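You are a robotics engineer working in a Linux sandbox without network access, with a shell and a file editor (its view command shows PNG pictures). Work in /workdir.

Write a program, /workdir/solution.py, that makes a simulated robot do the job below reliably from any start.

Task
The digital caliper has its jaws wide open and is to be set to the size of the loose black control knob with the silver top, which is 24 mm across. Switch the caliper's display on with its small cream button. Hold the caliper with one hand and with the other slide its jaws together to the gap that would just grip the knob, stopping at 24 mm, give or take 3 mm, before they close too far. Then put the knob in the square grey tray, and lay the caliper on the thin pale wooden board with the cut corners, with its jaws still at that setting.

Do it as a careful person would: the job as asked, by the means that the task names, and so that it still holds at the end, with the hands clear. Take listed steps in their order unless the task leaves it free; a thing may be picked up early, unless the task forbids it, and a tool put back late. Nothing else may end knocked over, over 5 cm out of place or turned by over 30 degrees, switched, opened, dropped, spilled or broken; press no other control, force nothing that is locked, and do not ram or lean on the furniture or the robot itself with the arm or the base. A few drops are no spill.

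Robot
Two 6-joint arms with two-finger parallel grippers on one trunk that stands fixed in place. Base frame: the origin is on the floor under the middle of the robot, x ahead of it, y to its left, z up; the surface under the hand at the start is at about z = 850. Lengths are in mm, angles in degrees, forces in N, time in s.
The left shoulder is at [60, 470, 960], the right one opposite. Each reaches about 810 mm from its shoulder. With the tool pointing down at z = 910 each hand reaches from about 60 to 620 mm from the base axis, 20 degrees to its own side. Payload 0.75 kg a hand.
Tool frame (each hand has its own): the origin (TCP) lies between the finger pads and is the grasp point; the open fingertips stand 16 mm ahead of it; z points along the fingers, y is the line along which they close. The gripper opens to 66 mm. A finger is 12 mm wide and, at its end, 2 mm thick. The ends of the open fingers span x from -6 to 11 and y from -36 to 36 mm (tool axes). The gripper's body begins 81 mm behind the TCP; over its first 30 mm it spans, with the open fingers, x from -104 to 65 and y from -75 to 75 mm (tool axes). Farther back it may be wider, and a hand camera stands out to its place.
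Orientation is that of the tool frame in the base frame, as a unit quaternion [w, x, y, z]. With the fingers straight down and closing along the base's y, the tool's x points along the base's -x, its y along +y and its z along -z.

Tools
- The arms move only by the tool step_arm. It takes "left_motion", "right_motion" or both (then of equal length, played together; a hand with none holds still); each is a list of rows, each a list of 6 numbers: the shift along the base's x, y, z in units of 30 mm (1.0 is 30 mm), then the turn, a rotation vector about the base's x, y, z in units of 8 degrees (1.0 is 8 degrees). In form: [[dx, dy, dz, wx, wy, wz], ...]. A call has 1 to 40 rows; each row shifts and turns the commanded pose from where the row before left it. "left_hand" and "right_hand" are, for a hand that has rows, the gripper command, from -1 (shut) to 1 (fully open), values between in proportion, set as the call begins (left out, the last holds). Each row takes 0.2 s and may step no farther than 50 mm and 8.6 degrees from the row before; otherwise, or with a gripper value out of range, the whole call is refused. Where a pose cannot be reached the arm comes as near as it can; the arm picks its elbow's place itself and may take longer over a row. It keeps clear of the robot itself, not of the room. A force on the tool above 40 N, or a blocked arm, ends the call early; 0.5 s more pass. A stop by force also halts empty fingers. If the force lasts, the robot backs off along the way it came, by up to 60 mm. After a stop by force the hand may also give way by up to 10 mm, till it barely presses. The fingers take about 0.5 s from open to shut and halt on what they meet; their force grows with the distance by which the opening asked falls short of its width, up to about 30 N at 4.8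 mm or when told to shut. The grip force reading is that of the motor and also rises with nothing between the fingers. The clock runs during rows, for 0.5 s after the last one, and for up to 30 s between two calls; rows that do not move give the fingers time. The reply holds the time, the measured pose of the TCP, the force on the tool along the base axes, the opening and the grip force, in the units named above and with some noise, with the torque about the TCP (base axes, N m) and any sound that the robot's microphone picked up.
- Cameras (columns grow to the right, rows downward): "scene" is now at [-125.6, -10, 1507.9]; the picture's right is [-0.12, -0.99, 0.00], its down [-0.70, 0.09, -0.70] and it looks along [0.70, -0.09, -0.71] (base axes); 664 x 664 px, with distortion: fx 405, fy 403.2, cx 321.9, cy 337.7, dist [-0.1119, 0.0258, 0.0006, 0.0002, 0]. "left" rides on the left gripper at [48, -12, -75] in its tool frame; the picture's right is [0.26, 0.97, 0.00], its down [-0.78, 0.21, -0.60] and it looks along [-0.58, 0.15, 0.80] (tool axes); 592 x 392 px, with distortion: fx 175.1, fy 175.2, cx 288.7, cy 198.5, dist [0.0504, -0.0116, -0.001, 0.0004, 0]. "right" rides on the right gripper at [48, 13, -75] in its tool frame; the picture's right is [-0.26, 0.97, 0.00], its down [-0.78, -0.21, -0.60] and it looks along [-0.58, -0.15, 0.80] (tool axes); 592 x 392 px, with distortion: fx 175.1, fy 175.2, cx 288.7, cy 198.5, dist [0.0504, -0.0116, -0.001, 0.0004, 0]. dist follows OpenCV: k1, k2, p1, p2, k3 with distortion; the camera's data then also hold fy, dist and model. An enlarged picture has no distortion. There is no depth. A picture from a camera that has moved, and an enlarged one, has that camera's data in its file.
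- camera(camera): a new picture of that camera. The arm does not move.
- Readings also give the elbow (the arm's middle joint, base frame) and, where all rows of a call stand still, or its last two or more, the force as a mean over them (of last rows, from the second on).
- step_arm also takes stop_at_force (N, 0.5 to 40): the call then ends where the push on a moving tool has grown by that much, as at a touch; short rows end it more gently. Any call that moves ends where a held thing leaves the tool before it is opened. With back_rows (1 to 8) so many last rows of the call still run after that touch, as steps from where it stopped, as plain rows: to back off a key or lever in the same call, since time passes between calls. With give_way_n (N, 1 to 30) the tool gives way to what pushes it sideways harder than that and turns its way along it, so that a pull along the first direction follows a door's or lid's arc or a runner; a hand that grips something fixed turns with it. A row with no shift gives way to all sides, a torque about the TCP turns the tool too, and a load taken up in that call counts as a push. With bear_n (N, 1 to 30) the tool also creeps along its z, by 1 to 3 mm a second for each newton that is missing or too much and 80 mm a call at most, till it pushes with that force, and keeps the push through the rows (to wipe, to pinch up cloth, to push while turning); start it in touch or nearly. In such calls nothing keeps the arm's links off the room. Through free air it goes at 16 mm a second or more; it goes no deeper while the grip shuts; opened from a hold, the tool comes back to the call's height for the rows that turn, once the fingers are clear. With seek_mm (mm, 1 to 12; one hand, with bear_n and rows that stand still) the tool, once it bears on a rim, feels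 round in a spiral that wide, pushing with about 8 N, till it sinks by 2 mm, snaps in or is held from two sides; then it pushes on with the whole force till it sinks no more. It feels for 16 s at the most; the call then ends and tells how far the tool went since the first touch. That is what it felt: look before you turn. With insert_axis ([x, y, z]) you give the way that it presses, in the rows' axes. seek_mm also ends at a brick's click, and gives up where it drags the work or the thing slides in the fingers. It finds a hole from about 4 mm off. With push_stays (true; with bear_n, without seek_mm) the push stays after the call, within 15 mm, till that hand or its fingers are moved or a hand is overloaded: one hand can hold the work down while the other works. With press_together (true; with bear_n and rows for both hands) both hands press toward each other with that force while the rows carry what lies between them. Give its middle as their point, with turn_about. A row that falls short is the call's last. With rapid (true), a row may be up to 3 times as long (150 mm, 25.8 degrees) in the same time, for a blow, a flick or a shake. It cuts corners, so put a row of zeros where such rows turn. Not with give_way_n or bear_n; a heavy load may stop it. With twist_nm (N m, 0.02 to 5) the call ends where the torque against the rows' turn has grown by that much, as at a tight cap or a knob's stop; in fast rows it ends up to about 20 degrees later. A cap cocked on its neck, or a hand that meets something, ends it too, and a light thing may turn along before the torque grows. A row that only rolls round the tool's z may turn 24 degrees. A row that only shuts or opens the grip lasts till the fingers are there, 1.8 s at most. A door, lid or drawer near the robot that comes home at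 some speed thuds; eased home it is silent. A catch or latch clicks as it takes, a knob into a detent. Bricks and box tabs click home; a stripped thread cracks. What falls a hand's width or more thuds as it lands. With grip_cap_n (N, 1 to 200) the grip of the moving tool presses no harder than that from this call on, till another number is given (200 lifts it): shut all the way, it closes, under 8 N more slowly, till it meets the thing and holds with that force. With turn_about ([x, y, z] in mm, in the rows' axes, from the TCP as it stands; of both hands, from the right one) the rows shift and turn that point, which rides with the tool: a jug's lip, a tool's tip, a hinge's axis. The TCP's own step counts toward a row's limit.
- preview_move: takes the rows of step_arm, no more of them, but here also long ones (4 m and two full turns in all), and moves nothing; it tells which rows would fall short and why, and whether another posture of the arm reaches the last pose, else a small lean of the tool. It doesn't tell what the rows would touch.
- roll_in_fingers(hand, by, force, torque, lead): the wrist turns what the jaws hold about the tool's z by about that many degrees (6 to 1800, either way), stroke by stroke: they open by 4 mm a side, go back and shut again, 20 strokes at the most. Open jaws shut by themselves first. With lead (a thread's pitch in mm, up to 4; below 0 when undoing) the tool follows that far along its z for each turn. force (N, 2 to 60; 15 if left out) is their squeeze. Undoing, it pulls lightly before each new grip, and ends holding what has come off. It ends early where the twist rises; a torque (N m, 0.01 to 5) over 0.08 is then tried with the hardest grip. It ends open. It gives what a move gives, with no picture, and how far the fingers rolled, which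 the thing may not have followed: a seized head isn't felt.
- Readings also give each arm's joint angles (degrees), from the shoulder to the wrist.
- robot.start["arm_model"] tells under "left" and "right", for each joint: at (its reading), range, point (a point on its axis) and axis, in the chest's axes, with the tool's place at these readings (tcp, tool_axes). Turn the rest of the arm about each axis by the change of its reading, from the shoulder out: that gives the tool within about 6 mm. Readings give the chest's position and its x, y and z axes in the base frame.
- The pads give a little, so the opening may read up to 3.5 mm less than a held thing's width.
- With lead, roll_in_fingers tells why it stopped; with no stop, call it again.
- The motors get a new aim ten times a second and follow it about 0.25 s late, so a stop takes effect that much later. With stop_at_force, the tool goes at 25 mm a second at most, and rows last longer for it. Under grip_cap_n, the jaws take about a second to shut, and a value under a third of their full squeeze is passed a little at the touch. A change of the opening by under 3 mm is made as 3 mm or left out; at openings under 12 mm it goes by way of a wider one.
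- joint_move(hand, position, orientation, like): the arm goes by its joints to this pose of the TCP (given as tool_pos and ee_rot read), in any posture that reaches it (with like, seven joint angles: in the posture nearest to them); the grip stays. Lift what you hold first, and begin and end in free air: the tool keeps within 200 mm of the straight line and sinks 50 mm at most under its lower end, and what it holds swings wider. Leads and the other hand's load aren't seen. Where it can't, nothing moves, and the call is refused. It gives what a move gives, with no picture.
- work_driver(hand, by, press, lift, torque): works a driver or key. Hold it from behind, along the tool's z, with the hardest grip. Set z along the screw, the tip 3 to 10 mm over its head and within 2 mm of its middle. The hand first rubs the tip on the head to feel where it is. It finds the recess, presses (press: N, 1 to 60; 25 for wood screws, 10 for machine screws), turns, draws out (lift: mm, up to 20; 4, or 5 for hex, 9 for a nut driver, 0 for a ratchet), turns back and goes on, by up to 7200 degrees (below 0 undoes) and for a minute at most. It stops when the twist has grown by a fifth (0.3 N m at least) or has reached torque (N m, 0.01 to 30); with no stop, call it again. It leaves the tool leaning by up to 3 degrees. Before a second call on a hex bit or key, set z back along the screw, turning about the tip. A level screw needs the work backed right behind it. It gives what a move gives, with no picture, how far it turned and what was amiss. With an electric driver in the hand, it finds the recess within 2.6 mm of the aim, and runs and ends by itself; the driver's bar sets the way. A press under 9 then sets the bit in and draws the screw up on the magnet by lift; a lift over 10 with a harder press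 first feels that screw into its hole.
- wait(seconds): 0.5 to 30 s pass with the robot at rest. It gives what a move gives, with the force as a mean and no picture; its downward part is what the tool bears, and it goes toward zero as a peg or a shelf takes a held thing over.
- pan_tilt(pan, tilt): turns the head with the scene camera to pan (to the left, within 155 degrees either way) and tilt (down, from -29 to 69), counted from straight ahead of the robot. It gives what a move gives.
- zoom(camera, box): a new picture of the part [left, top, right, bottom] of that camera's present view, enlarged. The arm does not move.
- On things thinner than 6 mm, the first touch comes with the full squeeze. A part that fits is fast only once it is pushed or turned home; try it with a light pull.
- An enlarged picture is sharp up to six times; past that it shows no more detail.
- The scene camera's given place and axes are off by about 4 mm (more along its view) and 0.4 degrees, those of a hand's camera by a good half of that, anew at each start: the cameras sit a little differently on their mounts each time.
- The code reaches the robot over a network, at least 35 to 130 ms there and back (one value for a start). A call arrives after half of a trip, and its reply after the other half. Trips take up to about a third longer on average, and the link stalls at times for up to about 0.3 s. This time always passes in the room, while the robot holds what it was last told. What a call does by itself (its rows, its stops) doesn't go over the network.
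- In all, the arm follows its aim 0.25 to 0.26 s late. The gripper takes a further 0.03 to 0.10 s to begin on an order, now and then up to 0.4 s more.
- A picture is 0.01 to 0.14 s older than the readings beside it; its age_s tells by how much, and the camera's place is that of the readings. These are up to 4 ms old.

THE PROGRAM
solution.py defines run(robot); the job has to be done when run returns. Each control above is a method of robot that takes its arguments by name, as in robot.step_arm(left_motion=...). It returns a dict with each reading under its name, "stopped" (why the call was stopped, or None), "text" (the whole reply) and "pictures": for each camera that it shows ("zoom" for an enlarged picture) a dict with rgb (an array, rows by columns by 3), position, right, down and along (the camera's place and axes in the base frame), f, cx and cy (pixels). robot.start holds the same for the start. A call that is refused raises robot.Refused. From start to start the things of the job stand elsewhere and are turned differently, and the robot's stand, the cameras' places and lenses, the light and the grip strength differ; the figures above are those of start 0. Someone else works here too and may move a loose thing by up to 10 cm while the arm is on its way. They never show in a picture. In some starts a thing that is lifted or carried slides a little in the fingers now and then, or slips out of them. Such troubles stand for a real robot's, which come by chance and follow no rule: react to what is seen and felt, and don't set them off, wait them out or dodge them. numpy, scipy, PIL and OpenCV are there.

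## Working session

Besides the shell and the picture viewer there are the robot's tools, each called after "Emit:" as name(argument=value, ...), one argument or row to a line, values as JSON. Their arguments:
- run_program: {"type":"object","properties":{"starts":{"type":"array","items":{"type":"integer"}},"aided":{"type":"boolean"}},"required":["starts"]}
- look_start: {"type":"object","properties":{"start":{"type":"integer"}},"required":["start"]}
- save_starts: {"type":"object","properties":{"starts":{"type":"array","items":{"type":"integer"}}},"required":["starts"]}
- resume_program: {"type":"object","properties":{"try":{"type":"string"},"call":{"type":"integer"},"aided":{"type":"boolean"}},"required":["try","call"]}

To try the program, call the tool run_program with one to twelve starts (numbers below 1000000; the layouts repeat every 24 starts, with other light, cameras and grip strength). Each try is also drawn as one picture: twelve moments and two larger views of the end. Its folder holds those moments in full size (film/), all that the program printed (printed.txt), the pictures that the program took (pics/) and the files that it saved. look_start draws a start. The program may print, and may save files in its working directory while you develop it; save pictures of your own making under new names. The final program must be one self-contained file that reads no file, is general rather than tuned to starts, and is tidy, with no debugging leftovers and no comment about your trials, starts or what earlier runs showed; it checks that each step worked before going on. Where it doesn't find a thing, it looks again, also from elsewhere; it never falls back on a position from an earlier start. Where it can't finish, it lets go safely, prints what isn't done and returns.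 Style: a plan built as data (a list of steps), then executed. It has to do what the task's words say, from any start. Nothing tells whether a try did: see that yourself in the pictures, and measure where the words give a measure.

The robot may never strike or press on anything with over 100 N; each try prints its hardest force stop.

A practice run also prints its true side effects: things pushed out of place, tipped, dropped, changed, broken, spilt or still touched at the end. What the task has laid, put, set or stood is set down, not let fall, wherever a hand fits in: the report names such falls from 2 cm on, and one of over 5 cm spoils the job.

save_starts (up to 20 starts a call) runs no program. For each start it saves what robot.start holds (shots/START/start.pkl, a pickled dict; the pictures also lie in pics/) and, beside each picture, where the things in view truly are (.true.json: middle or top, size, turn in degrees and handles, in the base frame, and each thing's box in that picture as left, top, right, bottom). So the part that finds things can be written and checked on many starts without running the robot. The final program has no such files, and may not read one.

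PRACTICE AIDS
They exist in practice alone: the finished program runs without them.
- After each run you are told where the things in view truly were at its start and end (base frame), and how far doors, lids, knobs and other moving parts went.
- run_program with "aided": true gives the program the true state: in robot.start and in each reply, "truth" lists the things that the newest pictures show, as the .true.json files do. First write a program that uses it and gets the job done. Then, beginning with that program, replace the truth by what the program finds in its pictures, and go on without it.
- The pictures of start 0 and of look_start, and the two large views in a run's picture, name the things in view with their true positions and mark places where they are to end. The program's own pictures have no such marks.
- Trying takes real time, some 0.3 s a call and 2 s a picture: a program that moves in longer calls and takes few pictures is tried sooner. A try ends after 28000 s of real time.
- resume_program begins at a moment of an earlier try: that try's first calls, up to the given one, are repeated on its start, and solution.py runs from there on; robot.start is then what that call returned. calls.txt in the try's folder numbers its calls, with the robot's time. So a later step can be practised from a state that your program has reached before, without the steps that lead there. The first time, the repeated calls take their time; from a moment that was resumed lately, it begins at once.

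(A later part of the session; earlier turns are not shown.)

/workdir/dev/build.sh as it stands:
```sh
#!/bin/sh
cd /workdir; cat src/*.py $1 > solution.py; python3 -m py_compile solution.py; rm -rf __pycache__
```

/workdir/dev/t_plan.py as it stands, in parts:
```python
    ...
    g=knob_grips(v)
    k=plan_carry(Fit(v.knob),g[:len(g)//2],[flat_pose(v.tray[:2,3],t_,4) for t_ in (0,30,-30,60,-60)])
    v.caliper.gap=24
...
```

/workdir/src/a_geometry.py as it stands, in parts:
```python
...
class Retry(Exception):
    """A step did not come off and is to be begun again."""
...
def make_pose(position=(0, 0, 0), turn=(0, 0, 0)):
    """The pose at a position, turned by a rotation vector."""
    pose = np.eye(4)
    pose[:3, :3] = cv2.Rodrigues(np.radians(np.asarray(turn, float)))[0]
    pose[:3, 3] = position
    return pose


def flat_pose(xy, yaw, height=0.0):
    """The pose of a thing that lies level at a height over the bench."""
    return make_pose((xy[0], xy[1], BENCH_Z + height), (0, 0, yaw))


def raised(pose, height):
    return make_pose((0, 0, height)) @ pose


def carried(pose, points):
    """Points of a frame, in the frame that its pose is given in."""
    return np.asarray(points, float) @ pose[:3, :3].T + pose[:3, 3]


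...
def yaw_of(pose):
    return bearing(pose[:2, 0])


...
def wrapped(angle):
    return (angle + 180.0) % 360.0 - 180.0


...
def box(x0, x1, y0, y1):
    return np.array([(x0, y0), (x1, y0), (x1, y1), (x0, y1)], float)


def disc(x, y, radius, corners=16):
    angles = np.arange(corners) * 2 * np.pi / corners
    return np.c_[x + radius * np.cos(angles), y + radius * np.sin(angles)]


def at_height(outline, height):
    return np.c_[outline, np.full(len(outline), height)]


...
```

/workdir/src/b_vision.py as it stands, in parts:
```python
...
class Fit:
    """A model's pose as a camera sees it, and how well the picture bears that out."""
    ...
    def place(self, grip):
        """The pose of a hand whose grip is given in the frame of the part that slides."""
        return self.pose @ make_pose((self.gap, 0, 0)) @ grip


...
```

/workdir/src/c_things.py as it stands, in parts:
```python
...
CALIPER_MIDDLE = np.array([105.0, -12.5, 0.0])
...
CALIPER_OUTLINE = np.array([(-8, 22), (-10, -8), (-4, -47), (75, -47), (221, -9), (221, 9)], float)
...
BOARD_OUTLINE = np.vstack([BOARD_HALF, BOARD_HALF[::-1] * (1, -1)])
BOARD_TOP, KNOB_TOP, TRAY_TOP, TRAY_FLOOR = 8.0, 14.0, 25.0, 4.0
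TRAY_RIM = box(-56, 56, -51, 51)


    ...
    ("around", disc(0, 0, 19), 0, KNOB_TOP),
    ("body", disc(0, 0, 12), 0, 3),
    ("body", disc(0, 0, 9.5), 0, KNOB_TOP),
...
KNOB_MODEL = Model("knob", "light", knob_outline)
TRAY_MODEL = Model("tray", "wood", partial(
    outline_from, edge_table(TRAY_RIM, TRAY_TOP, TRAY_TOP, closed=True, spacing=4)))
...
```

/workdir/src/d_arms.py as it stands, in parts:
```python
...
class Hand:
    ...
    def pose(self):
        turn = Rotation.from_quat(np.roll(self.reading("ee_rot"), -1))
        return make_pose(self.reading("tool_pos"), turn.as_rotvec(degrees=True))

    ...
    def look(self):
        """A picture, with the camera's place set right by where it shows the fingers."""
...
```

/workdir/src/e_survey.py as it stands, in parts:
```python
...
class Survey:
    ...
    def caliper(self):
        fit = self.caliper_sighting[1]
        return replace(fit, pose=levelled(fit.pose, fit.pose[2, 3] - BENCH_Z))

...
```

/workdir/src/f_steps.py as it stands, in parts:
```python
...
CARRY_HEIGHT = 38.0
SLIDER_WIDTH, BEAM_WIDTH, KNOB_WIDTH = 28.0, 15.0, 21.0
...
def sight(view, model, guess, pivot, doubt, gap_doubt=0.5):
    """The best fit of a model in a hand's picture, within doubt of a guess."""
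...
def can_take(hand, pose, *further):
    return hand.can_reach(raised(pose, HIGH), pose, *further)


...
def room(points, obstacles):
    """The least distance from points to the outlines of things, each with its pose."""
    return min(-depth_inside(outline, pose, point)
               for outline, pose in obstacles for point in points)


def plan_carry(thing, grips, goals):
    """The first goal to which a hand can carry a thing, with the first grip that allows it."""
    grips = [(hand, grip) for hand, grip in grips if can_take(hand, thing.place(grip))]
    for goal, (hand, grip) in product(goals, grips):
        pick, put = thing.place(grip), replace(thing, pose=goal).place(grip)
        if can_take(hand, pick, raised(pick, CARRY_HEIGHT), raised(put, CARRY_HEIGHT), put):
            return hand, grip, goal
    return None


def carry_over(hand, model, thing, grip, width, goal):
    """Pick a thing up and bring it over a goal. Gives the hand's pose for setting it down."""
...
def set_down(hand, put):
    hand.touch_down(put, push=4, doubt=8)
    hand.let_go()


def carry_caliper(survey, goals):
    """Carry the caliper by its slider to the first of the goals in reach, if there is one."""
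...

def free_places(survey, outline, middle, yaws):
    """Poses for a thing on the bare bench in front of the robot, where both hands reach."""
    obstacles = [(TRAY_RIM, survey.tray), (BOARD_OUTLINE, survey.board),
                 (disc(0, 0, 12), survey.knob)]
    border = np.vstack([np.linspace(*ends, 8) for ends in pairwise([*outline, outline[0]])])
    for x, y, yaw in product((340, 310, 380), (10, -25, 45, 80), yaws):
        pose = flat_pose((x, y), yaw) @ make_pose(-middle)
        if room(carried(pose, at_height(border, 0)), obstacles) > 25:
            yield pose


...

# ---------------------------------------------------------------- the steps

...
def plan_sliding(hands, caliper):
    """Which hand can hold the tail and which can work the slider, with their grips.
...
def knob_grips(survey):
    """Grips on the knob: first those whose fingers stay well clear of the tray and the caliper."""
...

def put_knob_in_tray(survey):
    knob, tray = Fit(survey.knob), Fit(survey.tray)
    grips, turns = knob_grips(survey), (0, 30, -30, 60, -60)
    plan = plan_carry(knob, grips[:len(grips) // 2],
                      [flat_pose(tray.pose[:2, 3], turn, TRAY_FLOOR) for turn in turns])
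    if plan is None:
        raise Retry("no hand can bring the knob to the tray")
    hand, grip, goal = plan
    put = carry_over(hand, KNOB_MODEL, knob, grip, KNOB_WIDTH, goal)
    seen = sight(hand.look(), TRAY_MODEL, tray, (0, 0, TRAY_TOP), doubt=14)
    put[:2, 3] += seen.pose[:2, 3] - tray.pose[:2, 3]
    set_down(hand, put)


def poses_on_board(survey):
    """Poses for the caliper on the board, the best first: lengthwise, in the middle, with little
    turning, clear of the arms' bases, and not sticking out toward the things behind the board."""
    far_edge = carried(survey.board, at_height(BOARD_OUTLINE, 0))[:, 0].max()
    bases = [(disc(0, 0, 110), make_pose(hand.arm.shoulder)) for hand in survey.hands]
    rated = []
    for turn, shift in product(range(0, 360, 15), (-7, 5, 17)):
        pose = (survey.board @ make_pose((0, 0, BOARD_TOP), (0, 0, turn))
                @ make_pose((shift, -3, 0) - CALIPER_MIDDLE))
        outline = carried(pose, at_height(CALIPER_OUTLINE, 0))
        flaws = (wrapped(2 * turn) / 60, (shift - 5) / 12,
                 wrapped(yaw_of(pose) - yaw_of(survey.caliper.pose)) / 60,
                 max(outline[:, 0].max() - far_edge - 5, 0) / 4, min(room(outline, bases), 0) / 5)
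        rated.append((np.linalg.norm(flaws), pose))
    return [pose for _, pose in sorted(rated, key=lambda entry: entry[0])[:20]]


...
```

```bash
cd /workdir; python3 - <<'EOF'
s=open('src/f_steps.py').read()
a=s.index('def free_places'); b=s.index('# ---------------------------------------------------------------- the steps')
s=s[:a]+'''def free_places(outline, middle, yaws, obstacles):
    """Poses for a thing on the bare bench in front of the robot, clear of obstacles."""
    border = np.vstack([np.linspace(*ends, 8) for ends in pairwise([*outline, outline[0]])])
    poses = [flat_pose((x, y), yaw) @ make_pose(-middle)
             for yaw, x, y in product(yaws, (340, 310, 380, 420, 280), (10, -25, 45, 80))]
    return [pose for pose in poses if room(carried(pose, at_height(border, 0)), obstacles) > 25]


def lay_caliper_ready(survey):
    """Move the caliper to where both hands can work on it."""
    obstacles = [(TRAY_RIM, survey.tray), (BOARD_OUTLINE, survey.board), (KNOB_FOOT, survey.knob)]
    goals = (pose for pose in free_places(CALIPER_OUTLINE, CALIPER_MIDDLE, (-90, 90), obstacles)
             if plan_sliding(survey.hands, replace(survey.caliper, pose=pose)))
    if not carry_caliper(survey, goals):
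        raise Retry("no hand can bring the caliper within reach")


'''+s[b:]
s=s.replace('''    for goal, (hand, grip) in product(goals, grips):
        pick, put = thing.place(grip), replace(thing, pose=goal).place(grip)
        if can_take(hand, pick, raised(pick, CARRY_HEIGHT), raised(put, CARRY_HEIGHT), put):
            return hand, grip, goal
''','''    for goal in goals:
        for hand, grip in grips:
            pick, put = thing.place(grip), replace(thing, pose=goal).place(grip)
            if can_take(hand, pick, raised(pick, CARRY_HEIGHT), raised(put, CARRY_HEIGHT), put):
                return hand, grip, goal
''')
a=s.index('def put_knob_in_tray'); b=s.index('def poses_on_board')
s=s[:a]+'''def bring_knob_nearer(survey):
    """Move the knob to where the hand that reaches the tray can take it."""
    obstacles = [(TRAY_RIM, survey.tray), (BOARD_OUTLINE, survey.board),
                 (CALIPER_OUTLINE, survey.caliper.pose)]
    knob = Fit(survey.knob)
    plan = plan_carry(knob, knob_grips(survey), free_places(KNOB_FOOT, np.zeros(3), [0], obstacles))
    if plan is None:
        raise Retry("no hand can bring the knob within reach")
    hand, grip, goal = plan
    set_down(hand, carry_over(hand, KNOB_MODEL, knob, grip, KNOB_WIDTH, goal))


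def put_knob_in_tray(survey):
    knob, tray = Fit(survey.knob), Fit(survey.tray)
    goals = [flat_pose(tray.pose[:2, 3], turn, TRAY_FLOOR) for turn in (0, 30, -30, 60, -60)]
    plan = plan_carry(knob, knob_grips(survey), goals)
    if plan is None:
        bring_knob_nearer(survey)
        return
    hand, grip, goal = plan
    put = carry_over(hand, KNOB_MODEL, knob, grip, KNOB_WIDTH, goal)
    seen = sight(hand.look(), TRAY_MODEL, tray, (0, 0, TRAY_TOP), doubt=14)
    put[:2, 3] += seen.pose[:2, 3] - tray.pose[:2, 3]
    set_down(hand, put)


'''+s[b:]
s=s.replace('''wrapped(2 * turn) / 60, (shift - 5) / 12,
                 wrapped(yaw_of(pose) - yaw_of(survey.caliper.pose)) / 60,
                 max(outline[:, 0].max() - far_edge - 5, 0) / 4''','''wrapped(2 * turn) / 45, (shift - 5) / 12,
                 wrapped(yaw_of(pose) - yaw_of(survey.caliper.pose)) / 60,
                 max(outline[:, 0].max() - far_edge - 6, 0) / 4''')
open('src/f_steps.py','w').write(s)
s=open('src/c_things.py').read()
s=s.replace("TRAY_RIM = box(-56, 56, -51, 51)","TRAY_RIM = box(-56, 56, -51, 51)\nKNOB_FOOT = disc(0, 0, 12)").replace('("body", disc(0, 0, 12), 0, 3)','("body", KNOB_FOOT, 0, 3)')
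open('src/c_things.py','w').write(s)
EOF
sed -i 's/g\[:len(g)\/\/2\]/g/' dev/t_plan.py; python3 dev/t_plan.py | cut -d'|' -f3 | tr '\n' ' '; dev/build.sh dev/trace.py
```

```text
left [  7. -21. 112.   0.  90.   7.] True right [  7. -21. 112.   0.  90.   7.] True  cal ('right', 20, 0, [0], 'askew', 45, 'swing', -26, 'over', 3, array([-5., -3.])) 1.0  cal ('right', 20, 0, [0], 'askew', 45, 'swing', -36, 'over', 11, array([-13., -11.])) 1.0  cal ('right', 20, 0, [0], 'askew', 15, 'swing', -16, 'over', -12, array([-4., -4.])) 1.0  cal ('right', 20, 0, [0], 'askew', -30, 'swing', 44, 'over', 3, array([ 0., -6.])) 0.9  cal ('right', 20, 0, [0], 'askew', -15, 'swing', 42, 'over', 5, array([-7.,  3.])) 1.1  cal ('right', 20, 0, [0], 'askew', 45, 'swing', -35, 'over', 6, array([-12., -12.])) 1.0  cal ('right', 35, 180, [2], 'askew', 15, 'swing', -87, 'over', -30, array([-3., -5.])) 1.4  cal ('right', 20, 0, [0], 'askew', 0, 'swing', -4, 'over', -2, array([-4., -4.])) 1.1  cal ('left', 30, 180, [0], 'askew', -60, 'swing', 20, 'over', 1, array([-0., -6.])) 1.0  cal ('right', 20, 0, [0], 'askew', 0, 'swing', -21, 'over', 3, array([-5., -4.])) 0.9  cal ('right', 20, 0, [0], 'askew', 45, 'swing', -37, 'over', 8, array([-13., -12.])) 0.9  cal ('right', 20, 0, [0], 'askew', 0, 'swing', 46, 'over', 7, array([-0., -6.])) 1.0  cal ('right', 20, 0, [0], 'askew', 60, 'swing', -29, 'over', 4, array([-5., -3.])) 0.9  cal ('right', 20, 0, [0], 'askew', -30, 'swing', 34, 'over', 1, array([ 0., -6.])) 0.9  cal ('right', 20, 0, [0], 'askew', 15, 'swing', -16, 'over', 7, array([-14., -10.])) 1.0  cal ('right', 20, 0, [0], 'askew', -30, 'swing', 12, 'over', -8, array([-1., -6.])) 1.1  cal ('right', 20, 0, [0], 'askew', 30, 'swing', -35, 'over', -9, array([-4., -4.])) 1.0  cal ('right', 20, 0, [0],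 'askew', -45, 'swing', 38, 'over', 6, array([-7.,  4.])) 1.1  cal ('right', 20, 0, [0], 'askew', 0, 'swing', -17, 'over', 0, array([-4., -4.])) 1.1  cal ('right', 20, 0, [0], 'askew', 30, 'swing', -23, 'over', 3, array([-5., -3.])) 1.1  cal ('right', 20, 0, [0], 'askew', -45, 'swing', 41, 'over', 8, array([ 0., -6.])) 1.0  cal ('right', 20, 0, [0], 'askew', 0, 'swing', -11, 'over', -6, array([-4., -4.])) 1.0  cal ('right', 20, 0, [0], 'askew', 45, 'swing', -24, 'over', -3, array([-5., -4.])) 1.1  cal ('right', 20, 0, [0], 'askew', 15, 'swing', -43, 'over', 7, array([-14., -10.])) 0.9 
```

Emit:
run_program(
  starts=[1,2,3,6,8,14],
  aided=true,
)

```text
start 1: the program ran to its end; ended at 321 s after 177 calls; force stops 0; side effects: none; picture: runs/010_start1/film.png
truly, at the start (base frame, mm): digital caliper middle [331.0, -18.0, 853.0], turned -95.0 degrees; caliper slider middle [342.0, -15.0, 857.0], slid to 70.0 (shut 0.0, open 149.0); spare control knob middle [449.0, 92.0, 857.0], turned 19.0 degrees; grey tray top [552.0, 136.0, 854.0], turned -113.0 degrees; maple cover blank middle [357.0, -356.0, 854.0], turned 4.0 degrees; soldering jig middle [540.0, -30.0, 864.0], turned -75.0 degrees; pot nut spanner middle [480.0, 275.0, 851.0], turned -88.0 degrees; grey tray middle [552.0, 136.0, 862.0], turned -113.0 degrees; white guitar pick middle [528.0, 245.0, 851.0], turned -85.0 degrees; orange guitar pick middle [528.0, 285.0, 851.0], turned -121.0 degrees
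truly, at the end (base frame, mm): caliper power button middle [371.0, -328.0, 872.0], slid to -0.0 (shut 0.0, open 1.0); digital caliper middle [341.0, -363.0, 861.0], turned -127.0 degrees; caliper slider middle [380.0, -331.0, 864.0], slid to 24.6 (shut 0.0, open 149.0); spare control knob middle [549.0, 132.0, 861.0], turned 21.0 degrees; grey tray top [552.0, 137.0, 854.0], turned -113.0 degrees; maple cover blank middle [357.0, -356.0, 854.0], turned 4.0 degrees; spare guitar neck middle [505.0, -503.0, 863.0], turned -90.0 degrees; brass wire brush middle [532.0, 469.0, 862.0], turned -97.0 degrees; pot nut spanner middle [480.0, 275.0, 851.0], turned -88.0 degrees; kitchen scale tare button middle [594.0, -475.0, 869.0], slid to -0.0 (shut 0.0, open 2.0); yoghurt cup middle [584.0, 545.0, 877.0], turned -160.0 degrees; orange guitar pick middle [528.0, 285.0, 851.0], turned -121.0 degrees; long fret stone middle [575.0, -585.0, 856.0], turned -86.0 degrees; plastic template middle [308.0, 610.0, 731.0], turned -90.0 degrees; white guitar pick middle [528.0, 245.0, 851.0], turned -85.0 degrees; white plastic strip middle [278.0, 686.0, 730.0], turned -90.0 degrees
truly, parts that move: caliper slider slides from 0 (shut) to 149 (open) mm: 70 at the start, 24.6 to 73.5 on the way, 24.6 at the end; caliper power button slides from 0 (shut) to 1 (open) mm: -0 at the start, -0 to 1 on the way, -0 at the end; amplifier volume knob turns from 0 (shut) to 300 (open) degrees: 0 at the start, 0 to 0 on the way, 0 at the end; kitchen scale tare button slides from 0 (shut) to 2 (open) mm: -0 at the start, -0 to -0 on the way, -0 at the end; filter pointer knob turns from 0 (shut) to 150 (open) degrees: 135 at the start, 135 to 135 on the way, 135 at the end
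[138] Beginning again: stopped in row 10 (right hand): the held thing left the tool; the commanded pose is now the measured one.
[177] The job is done.
calls 177 real 393

start 2: the program ran to its end; ended at 355 s after 195 calls; force stops 0; side effects: none; picture: runs/010_start2/film.png
truly, at the start (base frame, mm): digital caliper middle [397.0, -24.0, 853.0], turned -90.0 degrees; caliper slider middle [409.0, -20.0, 857.0], slid to 70.0 (shut 0.0, open 149.0); spare control knob middle [500.0, 100.0, 857.0], turned -90.0 degrees; grey tray top [572.0, 193.0, 854.0], turned 97.0 degrees; maple cover blank middle [425.0, -248.0, 854.0], turned -121.0 degrees; grey tray middle [572.0, 193.0, 862.0], turned 97.0 degrees; soldering jig middle [590.0, 20.0, 864.0], turned -75.0 degrees; pot nut spanner middle [530.0, 325.0, 851.0], turned -88.0 degrees; white guitar pick middle [578.0, 295.0, 851.0], turned -86.0 degrees
truly, at the end (base frame, mm): caliper power button middle [436.0, -203.0, 872.0], slid to -0.0 (shut 0.0, open 1.0); digital caliper middle [423.0, -248.0, 861.0], turned -103.0 degrees; caliper slider middle [445.0, -202.0, 864.0], slid to 24.3 (shut 0.0, open 149.0); spare control knob middle [570.0, 191.0, 861.0], turned -90.0 degrees; grey tray top [572.0, 193.0, 854.0], turned 97.0 degrees; maple cover blank middle [425.0, -248.0, 854.0], turned -121.0 degrees; spare guitar neck middle [555.0, -453.0, 863.0], turned -90.0 degrees; pot nut spanner middle [530.0, 325.0, 851.0], turned -88.0 degrees; brass wire brush middle [582.0, 519.0, 862.0], turned -98.0 degrees; orange guitar pick middle [578.0, 335.0, 851.0], turned -122.0 degrees; white guitar pick middle [578.0, 295.0, 851.0], turned -86.0 degrees; long fret stone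 middle [625.0, -535.0, 856.0], turned -86.0 degrees; kitchen scale tare button middle [644.0, -425.0, 869.0], slid to -0.0 (shut 0.0, open 2.0); plastic template middle [359.0, 660.0, 731.0], turned -90.0 degrees; yoghurt cup middle [634.0, 594.0, 877.0], turned -160.0 degrees; grey tray middle [572.0, 193.0, 862.0], turned 97.0 degrees
truly, parts that move: caliper slider slides from 0 (shut) to 149 (open) mm: 70 at the start, 22.6 to 70 on the way, 24.3 at the end; filter pointer knob turns from 0 (shut) to 150 (open) degrees: 135 at the start, 135 to 135 on the way, 135 at the end; caliper power button slides from 0 (shut) to 1 (open) mm: -0 at the start, -0 to 1 on the way, -0 at the end; amplifier volume knob turns from 0 (shut) to 300 (open) degrees: 0 at the start, 0 to 0 on the way, 0 at the end; kitchen scale tare button slides from 0 (shut) to 2 (open) mm: -0 at the start, -0 to -0 on the way, -0 at the end
[195] The job is done.
calls 195 real 423

start 3: the program ran to its end; ended at 372 s after 204 calls; force stops 0; side effects: none; picture: runs/010_start3/film.png
truly, at the start (base frame, mm): digital caliper middle [341.0, -47.0, 853.0], turned -99.0 degrees; caliper slider middle [353.0, -45.0, 857.0], slid to 70.0 (shut 0.0, open 149.0); spare control knob middle [450.0, 50.0, 857.0], turned -90.0 degrees; grey tray top [475.0, 139.0, 854.0], turned -15.0 degrees; maple cover blank middle [264.0, -272.0, 854.0], turned 155.0 degrees; grey tray middle [475.0, 139.0, 862.0], turned -15.0 degrees; soldering jig middle [540.0, -30.0, 864.0], turned -75.0 degrees; pot nut spanner middle [480.0, 275.0, 851.0], turned -88.0 degrees; white guitar pick middle [528.0, 245.0, 851.0], turned -86.0 degrees; orange guitar pick middle [528.0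, 285.0, 851.0], turned -122.0 degrees
truly, at the end (base frame, mm): caliper power button middle [251.0, -232.0, 872.0], slid to -0.0 (shut 0.0, open 1.0); digital caliper middle [273.0, -275.0, 861.0], turned -60.0 degrees; caliper slider middle [257.0, -225.0, 864.0], slid to 22.4 (shut 0.0, open 149.0); spare control knob middle [473.0, 139.0, 861.0], turned -90.0 degrees; grey tray top [475.0, 139.0, 854.0], turned -15.0 degrees; maple cover blank middle [262.0, -272.0, 854.0], turned 155.0 degrees; spare guitar neck middle [505.0, -503.0, 863.0], turned -90.0 degrees; brass wire brush middle [532.0, 469.0, 862.0], turned -98.0 degrees; pot nut spanner middle [480.0, 275.0, 851.0], turned -88.0 degrees; kitchen scale tare button middle [594.0, -475.0, 869.0], slid to -0.0 (shut 0.0, open 2.0); orange guitar pick middle [528.0, 285.0, 851.0], turned -122.0 degrees; yoghurt cup middle [584.0, 544.0, 877.0], turned -160.0 degrees; long fret stone middle [575.0, -585.0, 856.0], turned -86.0 degrees; white guitar pick middle [528.0, 245.0, 851.0], turned -86.0 degrees; plastic template middle [309.0, 610.0, 731.0], turned -90.0 degrees; grey tray middle [475.0, 139.0, 862.0], turned -15.0 degrees
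truly, parts that move: caliper slider slides from 0 (shut) to 149 (open) mm: 70 at the start, 20.9 to 70.3 on the way, 22.4 at the end; filter pointer knob turns from 0 (shut) to 150 (open) degrees: 135 at the start, 135 to 135 on the way, 135 at the end; bass tone knob turns from 0 (shut) to 300 (open) degrees: 250 at the start, 250 to 250 on the way, 250 at the end; caliper power button slides from 0 (shut) to 1 (open) mm: -0 at the start, -0 to 1 on the way, -0 at the end; amplifier volume knob turns from 0 (shut) to 300 (open) degrees: 0 at the start, 0 to 0 on the way, 0 at the end; kitchen scale tare button slides from 0 (shut) to 2 (open) mm: -0 at the start, -0 to -0 on the way, -0 at the end
[204] The job is done.
calls 204 real 448

start 6: the program ran to its end; ended at 921 s after 557 calls; force stops 0; side effects: none; picture: runs/010_start6/film.png
truly, at the start (base frame, mm): digital caliper middle [363.0, 74.0, 853.0], turned 1.0 degrees; caliper slider middle [359.0, 85.0, 857.0], slid to 70.0 (shut 0.0, open 149.0); spare control knob middle [450.0, 140.0, 857.0], turned 152.0 degrees; grey tray top [506.0, 245.0, 854.0], turned 155.0 degrees; maple cover blank middle [372.0, -290.0, 854.0], turned -101.0 degrees; grey tray middle [506.0, 245.0, 862.0], turned 155.0 degrees; soldering jig middle [540.0, 70.0, 864.0], turned -75.0 degrees; pot nut spanner middle [480.0, 375.0, 851.0], turned -88.0 degrees; white guitar pick middle [528.0, 345.0, 851.0], turned -86.0 degrees; orange guitar pick middle [528.0, 385.0, 851.0], turned -122.0 degrees
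truly, at the end (base frame, mm): caliper power button middle [341.0, 55.0, 864.0], slid to -0.0 (shut 0.0, open 1.0); digital caliper middle [344.0, 8.0, 853.0], turned -84.0 degrees; caliper slider middle [350.0, 58.0, 857.0], slid to 24.7 (shut 0.0, open 149.0); spare control knob middle [485.0, 127.0, 857.0], turned 167.0 degrees; grey tray top [506.0, 245.0, 854.0], turned 155.0 degrees; maple cover blank middle [372.0, -290.0, 854.0], turned -101.0 degrees; spare guitar neck middle [505.0, -403.0, 863.0], turned -90.0 degrees; pot nut spanner middle [480.0, 375.0, 851.0], turned -88.0 degrees; orange guitar pick middle [528.0, 385.0, 851.0], turned -122.0 degrees; white guitar pick middle [528.0, 345.0, 851.0], turned -86.0 degrees; brass wire brush middle [532.0, 569.0, 862.0], turned -98.0 degrees; long fret stone middle [575.0, -485.0, 856.0], turned -86.0 degrees; kitchen scale tare button middle [594.0, -375.0, 869.0], slid to -0.0 (shut 0.0, open 2.0); grey tray middle [506.0, 245.0, 862.0], turned 155.0 degrees; green screwdriver middle [568.0, -645.0, 858.0], turned -85.0 degrees; orange screwdriver middle [613.0, -635.0, 858.0], turned -85.0 degrees
truly, parts that move: caliper slider slides from 0 (shut) to 149 (open) mm: 70 at the start, 21.3 to 76.7 on the way, 24.7 at the end; filter pointer knob turns from 0 (shut) to 150 (open) degrees: 135 at the start, 135 to 135 on the way, 135 at the end; amplifier volume knob turns from 0 (shut) to 300 (open) degrees: 0 at the start, 0 to 0 on the way, 0 at the end; caliper power button slides from 0 (shut) to 1 (open) mm: -0 at the start, -0 to 1 on the way, -0 at the end; kitchen scale tare button slides from 0 (shut) to 2 (open) mm: -0 at the start, -0 to -0 on the way, -0 at the end
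[136] Beginning again: the tray is not where it was.
[167] Beginning again: the tray is not where it was.
[198] Beginning again: the tray is not where it was.
[229] Beginning again: the tray is not where it was.
[260] Beginning again: the tray is not where it was.
[291] Beginning again: the tray is not where it was.
[322] Beginning again: the tray is not where it was.
[353] Beginning again: the tray is not where it was.
[384] Beginning again: the tray is not where it was.
[415] Beginning again: the tray is not where it was.
[446] Beginning again: the tray is not where it was.
[477] Beginning again: the tray is not where it was.
[503] Beginning again: the tray is not where it was.
[534] Beginning again: the tray is not where it was.
[557] Not done: put the knob in the tray; lay the caliper on the board.
calls 557 real 1070

start 8: the program ran to its end; ended at 230 s after 125 calls; force stops 0; side effects: none; picture: runs/010_start8/film.png
truly, at the start (base frame, mm): digital caliper middle [341.0, 41.0, 853.0], turned -80.0 degrees; caliper slider middle [351.0, 46.0, 857.0], slid to 70.0 (shut 0.0, open 149.0); spare control knob middle [456.0, 140.0, 857.0], turned 48.0 degrees; grey tray top [518.0, 244.0, 854.0], turned -106.0 degrees; maple cover blank middle [287.0, -208.0, 854.0], turned 0.0 degrees; soldering jig middle [540.0, 70.0, 864.0], turned -75.0 degrees; grey tray middle [518.0, 244.0, 862.0], turned -106.0 degrees; pot nut spanner middle [480.0, 375.0, 851.0], turned -88.0 degrees; white guitar pick middle [528.0, 345.0, 851.0], turned -86.0 degrees
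truly, at the end (base frame, mm): caliper power button middle [265.0, -175.0, 872.0], slid to -0.0 (shut 0.0, open 1.0); digital caliper middle [287.0, -217.0, 861.0], turned -59.0 degrees; caliper slider middle [271.0, -168.0, 864.0], slid to 24.0 (shut 0.0, open 149.0); spare control knob middle [519.0, 241.0, 861.0], turned 47.0 degrees; grey tray top [518.0, 244.0, 854.0], turned -106.0 degrees; maple cover blank middle [287.0, -208.0, 854.0], turned 0.0 degrees; spare guitar neck middle [505.0, -403.0, 863.0], turned -90.0 degrees; pot nut spanner middle [480.0, 375.0, 851.0], turned -88.0 degrees; orange guitar pick middle [528.0, 385.0, 851.0], turned -122.0 degrees; white guitar pick middle [528.0, 345.0, 851.0], turned -86.0 degrees; brass wire brush middle [532.0, 569.0, 862.0], turned -98.0 degrees; long fret stone middle [575.0, -485.0, 856.0], turned -86.0 degrees; kitchen scale tare button middle [594.0, -375.0, 869.0], slid to -0.0 (shut 0.0, open 2.0); grey tray middle [518.0, 244.0, 862.0], turned -106.0 degrees; green screwdriver middle [568.0, -645.0, 858.0], turned -85.0 degrees; yoghurt cup middle [584.0, 644.0, 877.0], turned -160.0 degrees
truly, parts that move: caliper slider slides from 0 (shut) to 149 (open) mm: 70 at the start, 23.8 to 72.2 on the way, 24 at the end; amplifier volume knob turns from 0 (shut) to 300 (open) degrees: 0 at the start, 0 to 0 on the way, 0 at the end; caliper power button slides from 0 (shut) to 1 (open) mm: -0 at the start, -0 to 1 on the way, -0 at the end; kitchen scale tare button slides from 0 (shut) to 2 (open) mm: -0 at the start, -0 to -0 on the way, -0 at the end
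[125] The job is done.
calls 125 real 277

start 14: the program ran to its end; ended at 310 s after 175 calls; force stops 0; side effects: none; picture: runs/010_start14/film.png
truly, at the start (base frame, mm): digital caliper middle [389.0, -23.0, 853.0], turned -118.0 degrees; caliper slider middle [400.0, -25.0, 857.0], slid to 70.0 (shut 0.0, open 149.0); spare control knob middle [504.0, 108.0, 857.0], turned -160.0 degrees; grey tray top [587.0, 148.0, 854.0], turned -88.0 degrees; maple cover blank middle [347.0, -283.0, 854.0], turned -149.0 degrees; grey tray middle [587.0, 148.0, 862.0], turned -88.0 degrees; soldering jig middle [590.0, 20.0, 864.0], turned -75.0 degrees; pot nut spanner middle [530.0, 325.0, 851.0], turned -88.0 degrees; white guitar pick middle [578.0, 295.0, 851.0], turned -86.0 degrees
truly, at the end (base frame, mm): caliper power button middle [375.0, -236.0, 872.0], slid to -0.0 (shut 0.0, open 1.0); digital caliper middle [346.0, -275.0, 861.0], turned -124.0 degrees; caliper slider middle [383.0, -239.0, 864.0], slid to 23.5 (shut 0.0, open 149.0); spare control knob middle [587.0, 147.0, 861.0], turned -160.0 degrees; grey tray top [587.0, 148.0, 854.0], turned -88.0 degrees; maple cover blank middle [345.0, -281.0, 854.0], turned -149.0 degrees; spare guitar neck middle [555.0, -453.0, 863.0], turned -90.0 degrees; pot nut spanner middle [530.0, 325.0, 851.0], turned -88.0 degrees; brass wire brush middle [582.0, 519.0, 862.0], turned -98.0 degrees; orange guitar pick middle [578.0, 335.0, 851.0], turned -122.0 degrees; white guitar pick middle [578.0, 295.0, 851.0], turned -86.0 degrees; kitchen scale tare button middle [644.0, -425.0, 869.0], slid to -0.0 (shut 0.0, open 2.0); long fret stone middle [625.0, -535.0, 856.0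], turned -86.0 degrees; plastic template middle [359.0, 660.0, 731.0], turned -90.0 degrees; yoghurt cup middle [634.0, 594.0, 877.0], turned -160.0 degrees; green screwdriver middle [618.0, -695.0, 858.0], turned -85.0 degrees
truly, parts that move: caliper slider slides from 0 (shut) to 149 (open) mm: 70 at the start, 23.5 to 70 on the way, 23.5 at the end; caliper power button slides from 0 (shut) to 1 (open) mm: -0 at the start, -0 to 1 on the way, -0 at the end; filter pointer knob turns from 0 (shut) to 150 (open) degrees: 135 at the start, 135 to 135 on the way, 135 at the end; amplifier volume knob turns from 0 (shut) to 300 (open) degrees: 0 at the start, 0 to 0 on the way, 0 at the end; kitchen scale tare button slides from 0 (shut) to 2 (open) mm: -0 at the start, -0 to -0 on the way, -0 at the end
[11] Beginning again: the caliper is not where it was.
[175] The job is done.
calls 175 real 396
```

```bash
cd /workdir; ls; ls runs | tail -30; wc -l src/*.py dev/*.py; cat src/f_steps.py
```

```text
dev
pics
runs
shots
solution.py
src
start0
003_start0
004_start0
005_start0
006_start0
006_start1
006_start10
006_start11
006_start2
006_start3
006_start4
006_start5
006_start6
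006_start7
006_start8
006_start9
007_start0
008_start0
008_start1
008_start2
009_start0
010_start1
010_start14
010_start2
010_start3
010_start6
010_start8
   96 src/a_geometry.py
  212 src/b_vision.py
  180 src/c_things.py
  225 src/d_arms.py
   85 src/e_survey.py
  278 src/f_steps.py
  100 dev/ba.py
   53 dev/bafinger.py
   49 dev/base.py
   21 dev/exp_fric.py
   32 dev/fric.py
   36 dev/lib.py
   14 dev/mont.py
   12 dev/t_b.py
   15 dev/t_gap.py
   29 dev/t_plan.py
   16 dev/t_scene.py
   62 dev/trace.py
   21 dev/util.py
 1536 total

# ---------------------------------------------------------------- taking and carrying

HIGH, HOVER = 90.0, 45.0
CARRY_HEIGHT = 38.0
SLIDER_WIDTH, BEAM_WIDTH, KNOB_WIDTH = 28.0, 15.0, 21.0
OPENING_MARGIN = 22.0


def sight(view, model, guess, pivot, doubt, gap_doubt=0.5):
    """The best fit of a model in a hand's picture, within doubt of a guess."""
    shifts = np.arange(-(doubt // 7), doubt // 7 + 1) * 7
    fits = [fit_edges(view, model, replace(guess, pose=make_pose((x, y, 0)) @ guess.pose), pivot,
                      (6, 3, gap_doubt), (10, 7, 5, 3, 2)) for x, y in product(shifts, shifts)]
    best = max(fits, key=lambda fit: fit.matched)
    if best.support < 0.5 or best.matched < 25:
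        raise Retry(f"the {model.name} is not where it was")
    return best


def close_in(hand, model, thing, grip, opening):
    """Bring a hand to just over its grip on a thing. Gives the thing as that hand sees it."""
    pivot = grip[:3, 3] + (thing.gap, 0, 0)
    hand.move(raised(thing.place(grip), HIGH))
    hand.move(raised(thing.place(grip), HOVER), step=12)
    thing = sight(hand.look(), model, thing, pivot, doubt=14)
    hand.open_to(opening)
    for height in (19, 15, 12):
        hand.move(raised(thing.place(grip), height), step=8)
        thing = sight(hand.look(), model, thing, pivot, doubt=7)
        if np.linalg.norm(twist(hand.pose, thing.place(grip))[:2]) < 3.5:
            return thing
    raise Retry(f"the {hand.side} hand doesn't come to rest over its grip")


def can_take(hand, pose, *further):
    return hand.can_reach(raised(pose, HIGH), pose, *further)


def toward_shoulder(hand, pose):
    """The heading, in a thing's frame, at which a hand's camera faces its own shoulder."""
    return bearing(hand.arm.shoulder - pose[:3, 3]) - yaw_of(pose)


def nearest_first(hands, pose):
    return sorted(hands, key=lambda hand: np.linalg.norm(hand.arm.shoulder - pose[:3, 3]))


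def room(points, obstacles):
    """The least distance from points to the outlines of things, each with its pose."""
    return min(-depth_inside(outline, pose, point)
               for outline, pose in obstacles for point in points)


def plan_carry(thing, grips, goals):
    """The first goal to which a hand can carry a thing, with the first grip that allows it."""
    grips = [(hand, grip) for hand, grip in grips if can_take(hand, thing.place(grip))]
    for goal in goals:
        for hand, grip in grips:
            pick, put = thing.place(grip), replace(thing, pose=goal).place(grip)
            if can_take(hand, pick, raised(pick, CARRY_HEIGHT), raised(put, CARRY_HEIGHT), put):
                return hand, grip, goal
    return None


def carry_over(hand, model, thing, grip, width, goal):
    """Pick a thing up and bring it over a goal. Gives the hand's pose for setting it down."""
    thing = close_in(hand, model, thing, grip, width + OPENING_MARGIN)
    hand.settle(thing.place(grip))
    hand.grip(width)
    put = goal @ np.linalg.inv(levelled(thing.pose)) @ hand.pose
    put[2, 3] = (goal @ grip)[2, 3]
    hand.move(raised(hand.pose, CARRY_HEIGHT), step=10)
    hand.travel(raised(put, BENCH_Z + CARRY_HEIGHT - goal[2, 3]))
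    return put


def set_down(hand, put):
    hand.touch_down(put, push=4, doubt=8)
    hand.let_go()


def carry_caliper(survey, goals):
    """Carry the caliper by its slider to the first of the goals in reach, if there is one."""
    grips = [(hand, hand_pose((37, 0), 3.0, heading, lean))
             for lean, hand, heading in product((20, 10, 30, 35), survey.hands, (180, 0))]
    plan = plan_carry(survey.caliper, grips, goals)
    if plan:
        hand, grip, goal = plan
        set_down(hand, carry_over(hand, CALIPER_MODEL, survey.caliper, grip, SLIDER_WIDTH, goal))
    return bool(plan)


def free_places(outline, middle, yaws, obstacles):
    """Poses for a thing on the bare bench in front of the robot, clear of obstacles."""
    border = np.vstack([np.linspace(*ends, 8) for ends in pairwise([*outline, outline[0]])])
    poses = [flat_pose((x, y), yaw) @ make_pose(-middle)
             for yaw, x, y in product(yaws, (340, 310, 380, 420, 280), (10, -25, 45, 80))]
    return [pose for pose in poses if room(carried(pose, at_height(border, 0)), obstacles) > 25]


def lay_caliper_ready(survey):
    """Move the caliper to where both hands can work on it."""
    obstacles = [(TRAY_RIM, survey.tray), (BOARD_OUTLINE, survey.board), (KNOB_FOOT, survey.knob)]
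    goals = (pose for pose in free_places(CALIPER_OUTLINE, CALIPER_MIDDLE, (-90, 90), obstacles)
             if plan_sliding(survey.hands, replace(survey.caliper, pose=pose)))
    if not carry_caliper(survey, goals):
        raise Retry("no hand can bring the caliper within reach")


# ---------------------------------------------------------------- the steps

def switch_display_on(survey):
    """Press the cream button with the shut fingertips."""
    caliper = survey.caliper
    for lean, hand in product((8, 20, 30), nearest_first(survey.hands, caliper.pose)):
        press = hand_pose(CREAM_BUTTON[:2], CREAM_BUTTON[2], toward_shoulder(hand, caliper.pose),
                          lean, aligned=(7.5, 0, 16))
        if can_take(hand, caliper.place(press)):
            caliper = close_in(hand, CALIPER_MODEL, caliper, press, opening=0)
            hand.touch_down(caliper.place(press), push=6, doubt=5)
            hand.move(raised(hand.pose, 35), step=8)
            return
    lay_caliper_ready(survey)


def plan_sliding(hands, caliper):
    """Which hand can hold the tail and which can work the slider, with their grips.
    The two lean away from each other to make room for their cameras' mounts."""
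    hold = hand_pose((203 - caliper.gap, 0), 0, 0, 35)
    slide = hand_pose((34, 0), 3.5, 180, 35)
    end = replace(caliper, gap=TARGET_GAP).place(slide)
    for holder, mover in (hands, hands[::-1]):
        if can_take(holder, caliper.place(hold)) and can_take(mover, caliper.place(slide), end):
            return holder, hold, mover, slide
    return None


def set_jaws(survey):
    """Hold the beam by its tail and move the slider in ever shorter, measured strokes."""
    plan = plan_sliding(survey.hands, survey.caliper)
    if plan is None:
        lay_caliper_ready(survey)
        return
    holder, hold, mover, slide = plan
    caliper = close_in(holder, CALIPER_MODEL, survey.caliper, hold, BEAM_WIDTH + OPENING_MARGIN)
    holder.touch_down(caliper.place(hold), push=4, doubt=5)
    holder.grip(BEAM_WIDTH)
    caliper = close_in(mover, CALIPER_MODEL, survey.caliper, slide, SLIDER_WIDTH + OPENING_MARGIN)
    mover.settle(caliper.place(slide))
    mover.grip(SLIDER_WIDTH)
    along = levelled(caliper.pose)[:3, 0]
    for _ in range(8):
        excess = caliper.gap - TARGET_GAP
        if abs(excess) < 0.8:
            break
        stroke = excess - 5 if excess > 9 else np.clip(excess, -3, 3)
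        start = mover.pose
        mover.move(make_pose(-stroke * along) @ start, step=3)
        guess = replace(caliper, gap=caliper.gap + twist(start, mover.pose)[:3] @ along)
        caliper = sight(mover.look(), CALIPER_MODEL, guess, (guess.gap + 30, 0, 5), 7, gap_doubt=4)
    mover.let_go()
    mover.stand_back()
    holder.let_go()


def finger_corners(pose, opening):
    """The outer corners of the open fingers, up to a little over the height of the tray."""
    return carried(pose, [(x, side * (opening / 2 + 2 + 0.4 * up), 16 - up)
                          for up, side in product((0, 15, 30), (1, -1))
                          for x in (-1 - 0.2 * up, 8.7 + 0.2 * up)])


def knob_grips(survey):
    """Grips on the knob: first those whose fingers stay well clear of the tray and the caliper."""
    obstacles = [(TRAY_RIM, survey.tray), (CALIPER_OUTLINE, survey.caliper.pose)]
    grips = [(hand, hand_pose((0, 0), 4.5, toward_shoulder(hand, survey.knob) + turn, lean))
             for hand, turn, lean in product(nearest_first(survey.hands, survey.tray),
                                             sorted(range(-90, 91, 15), key=abs), (20, 30, 8))]
    return sorted(grips, key=lambda option: -min(10, room(
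        finger_corners(survey.knob @ option[1], KNOB_WIDTH + OPENING_MARGIN), obstacles)))


def bring_knob_nearer(survey):
    """Move the knob to where the hand that reaches the tray can take it."""
    obstacles = [(TRAY_RIM, survey.tray), (BOARD_OUTLINE, survey.board),
                 (CALIPER_OUTLINE, survey.caliper.pose)]
    knob = Fit(survey.knob)
    plan = plan_carry(knob, knob_grips(survey), free_places(KNOB_FOOT, np.zeros(3), [0], obstacles))
    if plan is None:
        raise Retry("no hand can bring the knob within reach")
    hand, grip, goal = plan
    set_down(hand, carry_over(hand, KNOB_MODEL, knob, grip, KNOB_WIDTH, goal))


def put_knob_in_tray(survey):
    knob, tray = Fit(survey.knob), Fit(survey.tray)
    goals = [flat_pose(tray.pose[:2, 3], turn, TRAY_FLOOR) for turn in (0, 30, -30, 60, -60)]
    plan = plan_carry(knob, knob_grips(survey), goals)
    if plan is None:
        bring_knob_nearer(survey)
        return
    hand, grip, goal = plan
    put = carry_over(hand, KNOB_MODEL, knob, grip, KNOB_WIDTH, goal)
    seen = sight(hand.look(), TRAY_MODEL, tray, (0, 0, TRAY_TOP), doubt=14)
    put[:2, 3] += seen.pose[:2, 3] - tray.pose[:2, 3]
    set_down(hand, put)


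def poses_on_board(survey):
    """Poses for the caliper on the board, the best first: lengthwise, in the middle, with little
    turning, clear of the arms' bases, and not sticking out toward the things behind the board."""
    far_edge = carried(survey.board, at_height(BOARD_OUTLINE, 0))[:, 0].max()
    bases = [(disc(0, 0, 110), make_pose(hand.arm.shoulder)) for hand in survey.hands]
    rated = []
    for turn, shift in product(range(0, 360, 15), (-7, 5, 17)):
        pose = (survey.board @ make_pose((0, 0, BOARD_TOP), (0, 0, turn))
                @ make_pose((shift, -3, 0) - CALIPER_MIDDLE))
        outline = carried(pose, at_height(CALIPER_OUTLINE, 0))
        flaws = (wrapped(2 * turn) / 45, (shift - 5) / 12,
                 wrapped(yaw_of(pose) - yaw_of(survey.caliper.pose)) / 60,
                 max(outline[:, 0].max() - far_edge - 6, 0) / 4, min(room(outline, bases), 0) / 5)
        rated.append((np.linalg.norm(flaws), pose))
    return [pose for _, pose in sorted(rated, key=lambda entry: entry[0])[:20]]


def lay_caliper_on_board(survey):
    if not carry_caliper(survey, poses_on_board(survey)):
        lay_caliper_ready(survey)


# ---------------------------------------------------------------- the plan

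@dataclass(frozen=True)
class Step:
    task: str
    act: Callable
    is_done: Callable


PLAN = [
    Step("switch the caliper's display on", switch_display_on, Survey.display_is_on),
    Step("slide the jaws to the knob's size", set_jaws, Survey.jaws_are_set),
    Step("put the knob in the tray", put_knob_in_tray, Survey.knob_is_in_tray),
    Step("lay the caliper on the board", lay_caliper_on_board, Survey.caliper_is_on_board),
]
MOST_ROUNDS = 20


def clear_hands(hands):
    """Set down what the hands hold, and take them out of the way."""
    for hand in hands:
        if hand.gripped_at is not None:
            hand.put_back()
    for hand in hands:
        hand.stand_back()


def run(robot):
    """In each round, look at the bench anew and do the first step that doesn't hold yet."""
    readings = dict(robot.start)
    hands = [Hand(robot, readings, side) for side in ("left", "right")]
    robot.pan_tilt(pan=0, tilt=48)
    left_to_do = PLAN
    for rounds_left in reversed(range(MOST_ROUNDS)):
        try:
            clear_hands(hands)
            survey = Survey(robot, hands)
            left_to_do = list(dropwhile(lambda step: step.is_done(survey), PLAN))
            if not left_to_do:
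                print("The job is done.")
                return
            if rounds_left > 1:
                print(f"Next: {left_to_do[0].task}.")
                left_to_do[0].act(survey)
        except Retry as trouble:
            print(f"Beginning again: {trouble}.")
    print(f"Not done: {'; '.join(step.task for step in left_to_do)}.")
```

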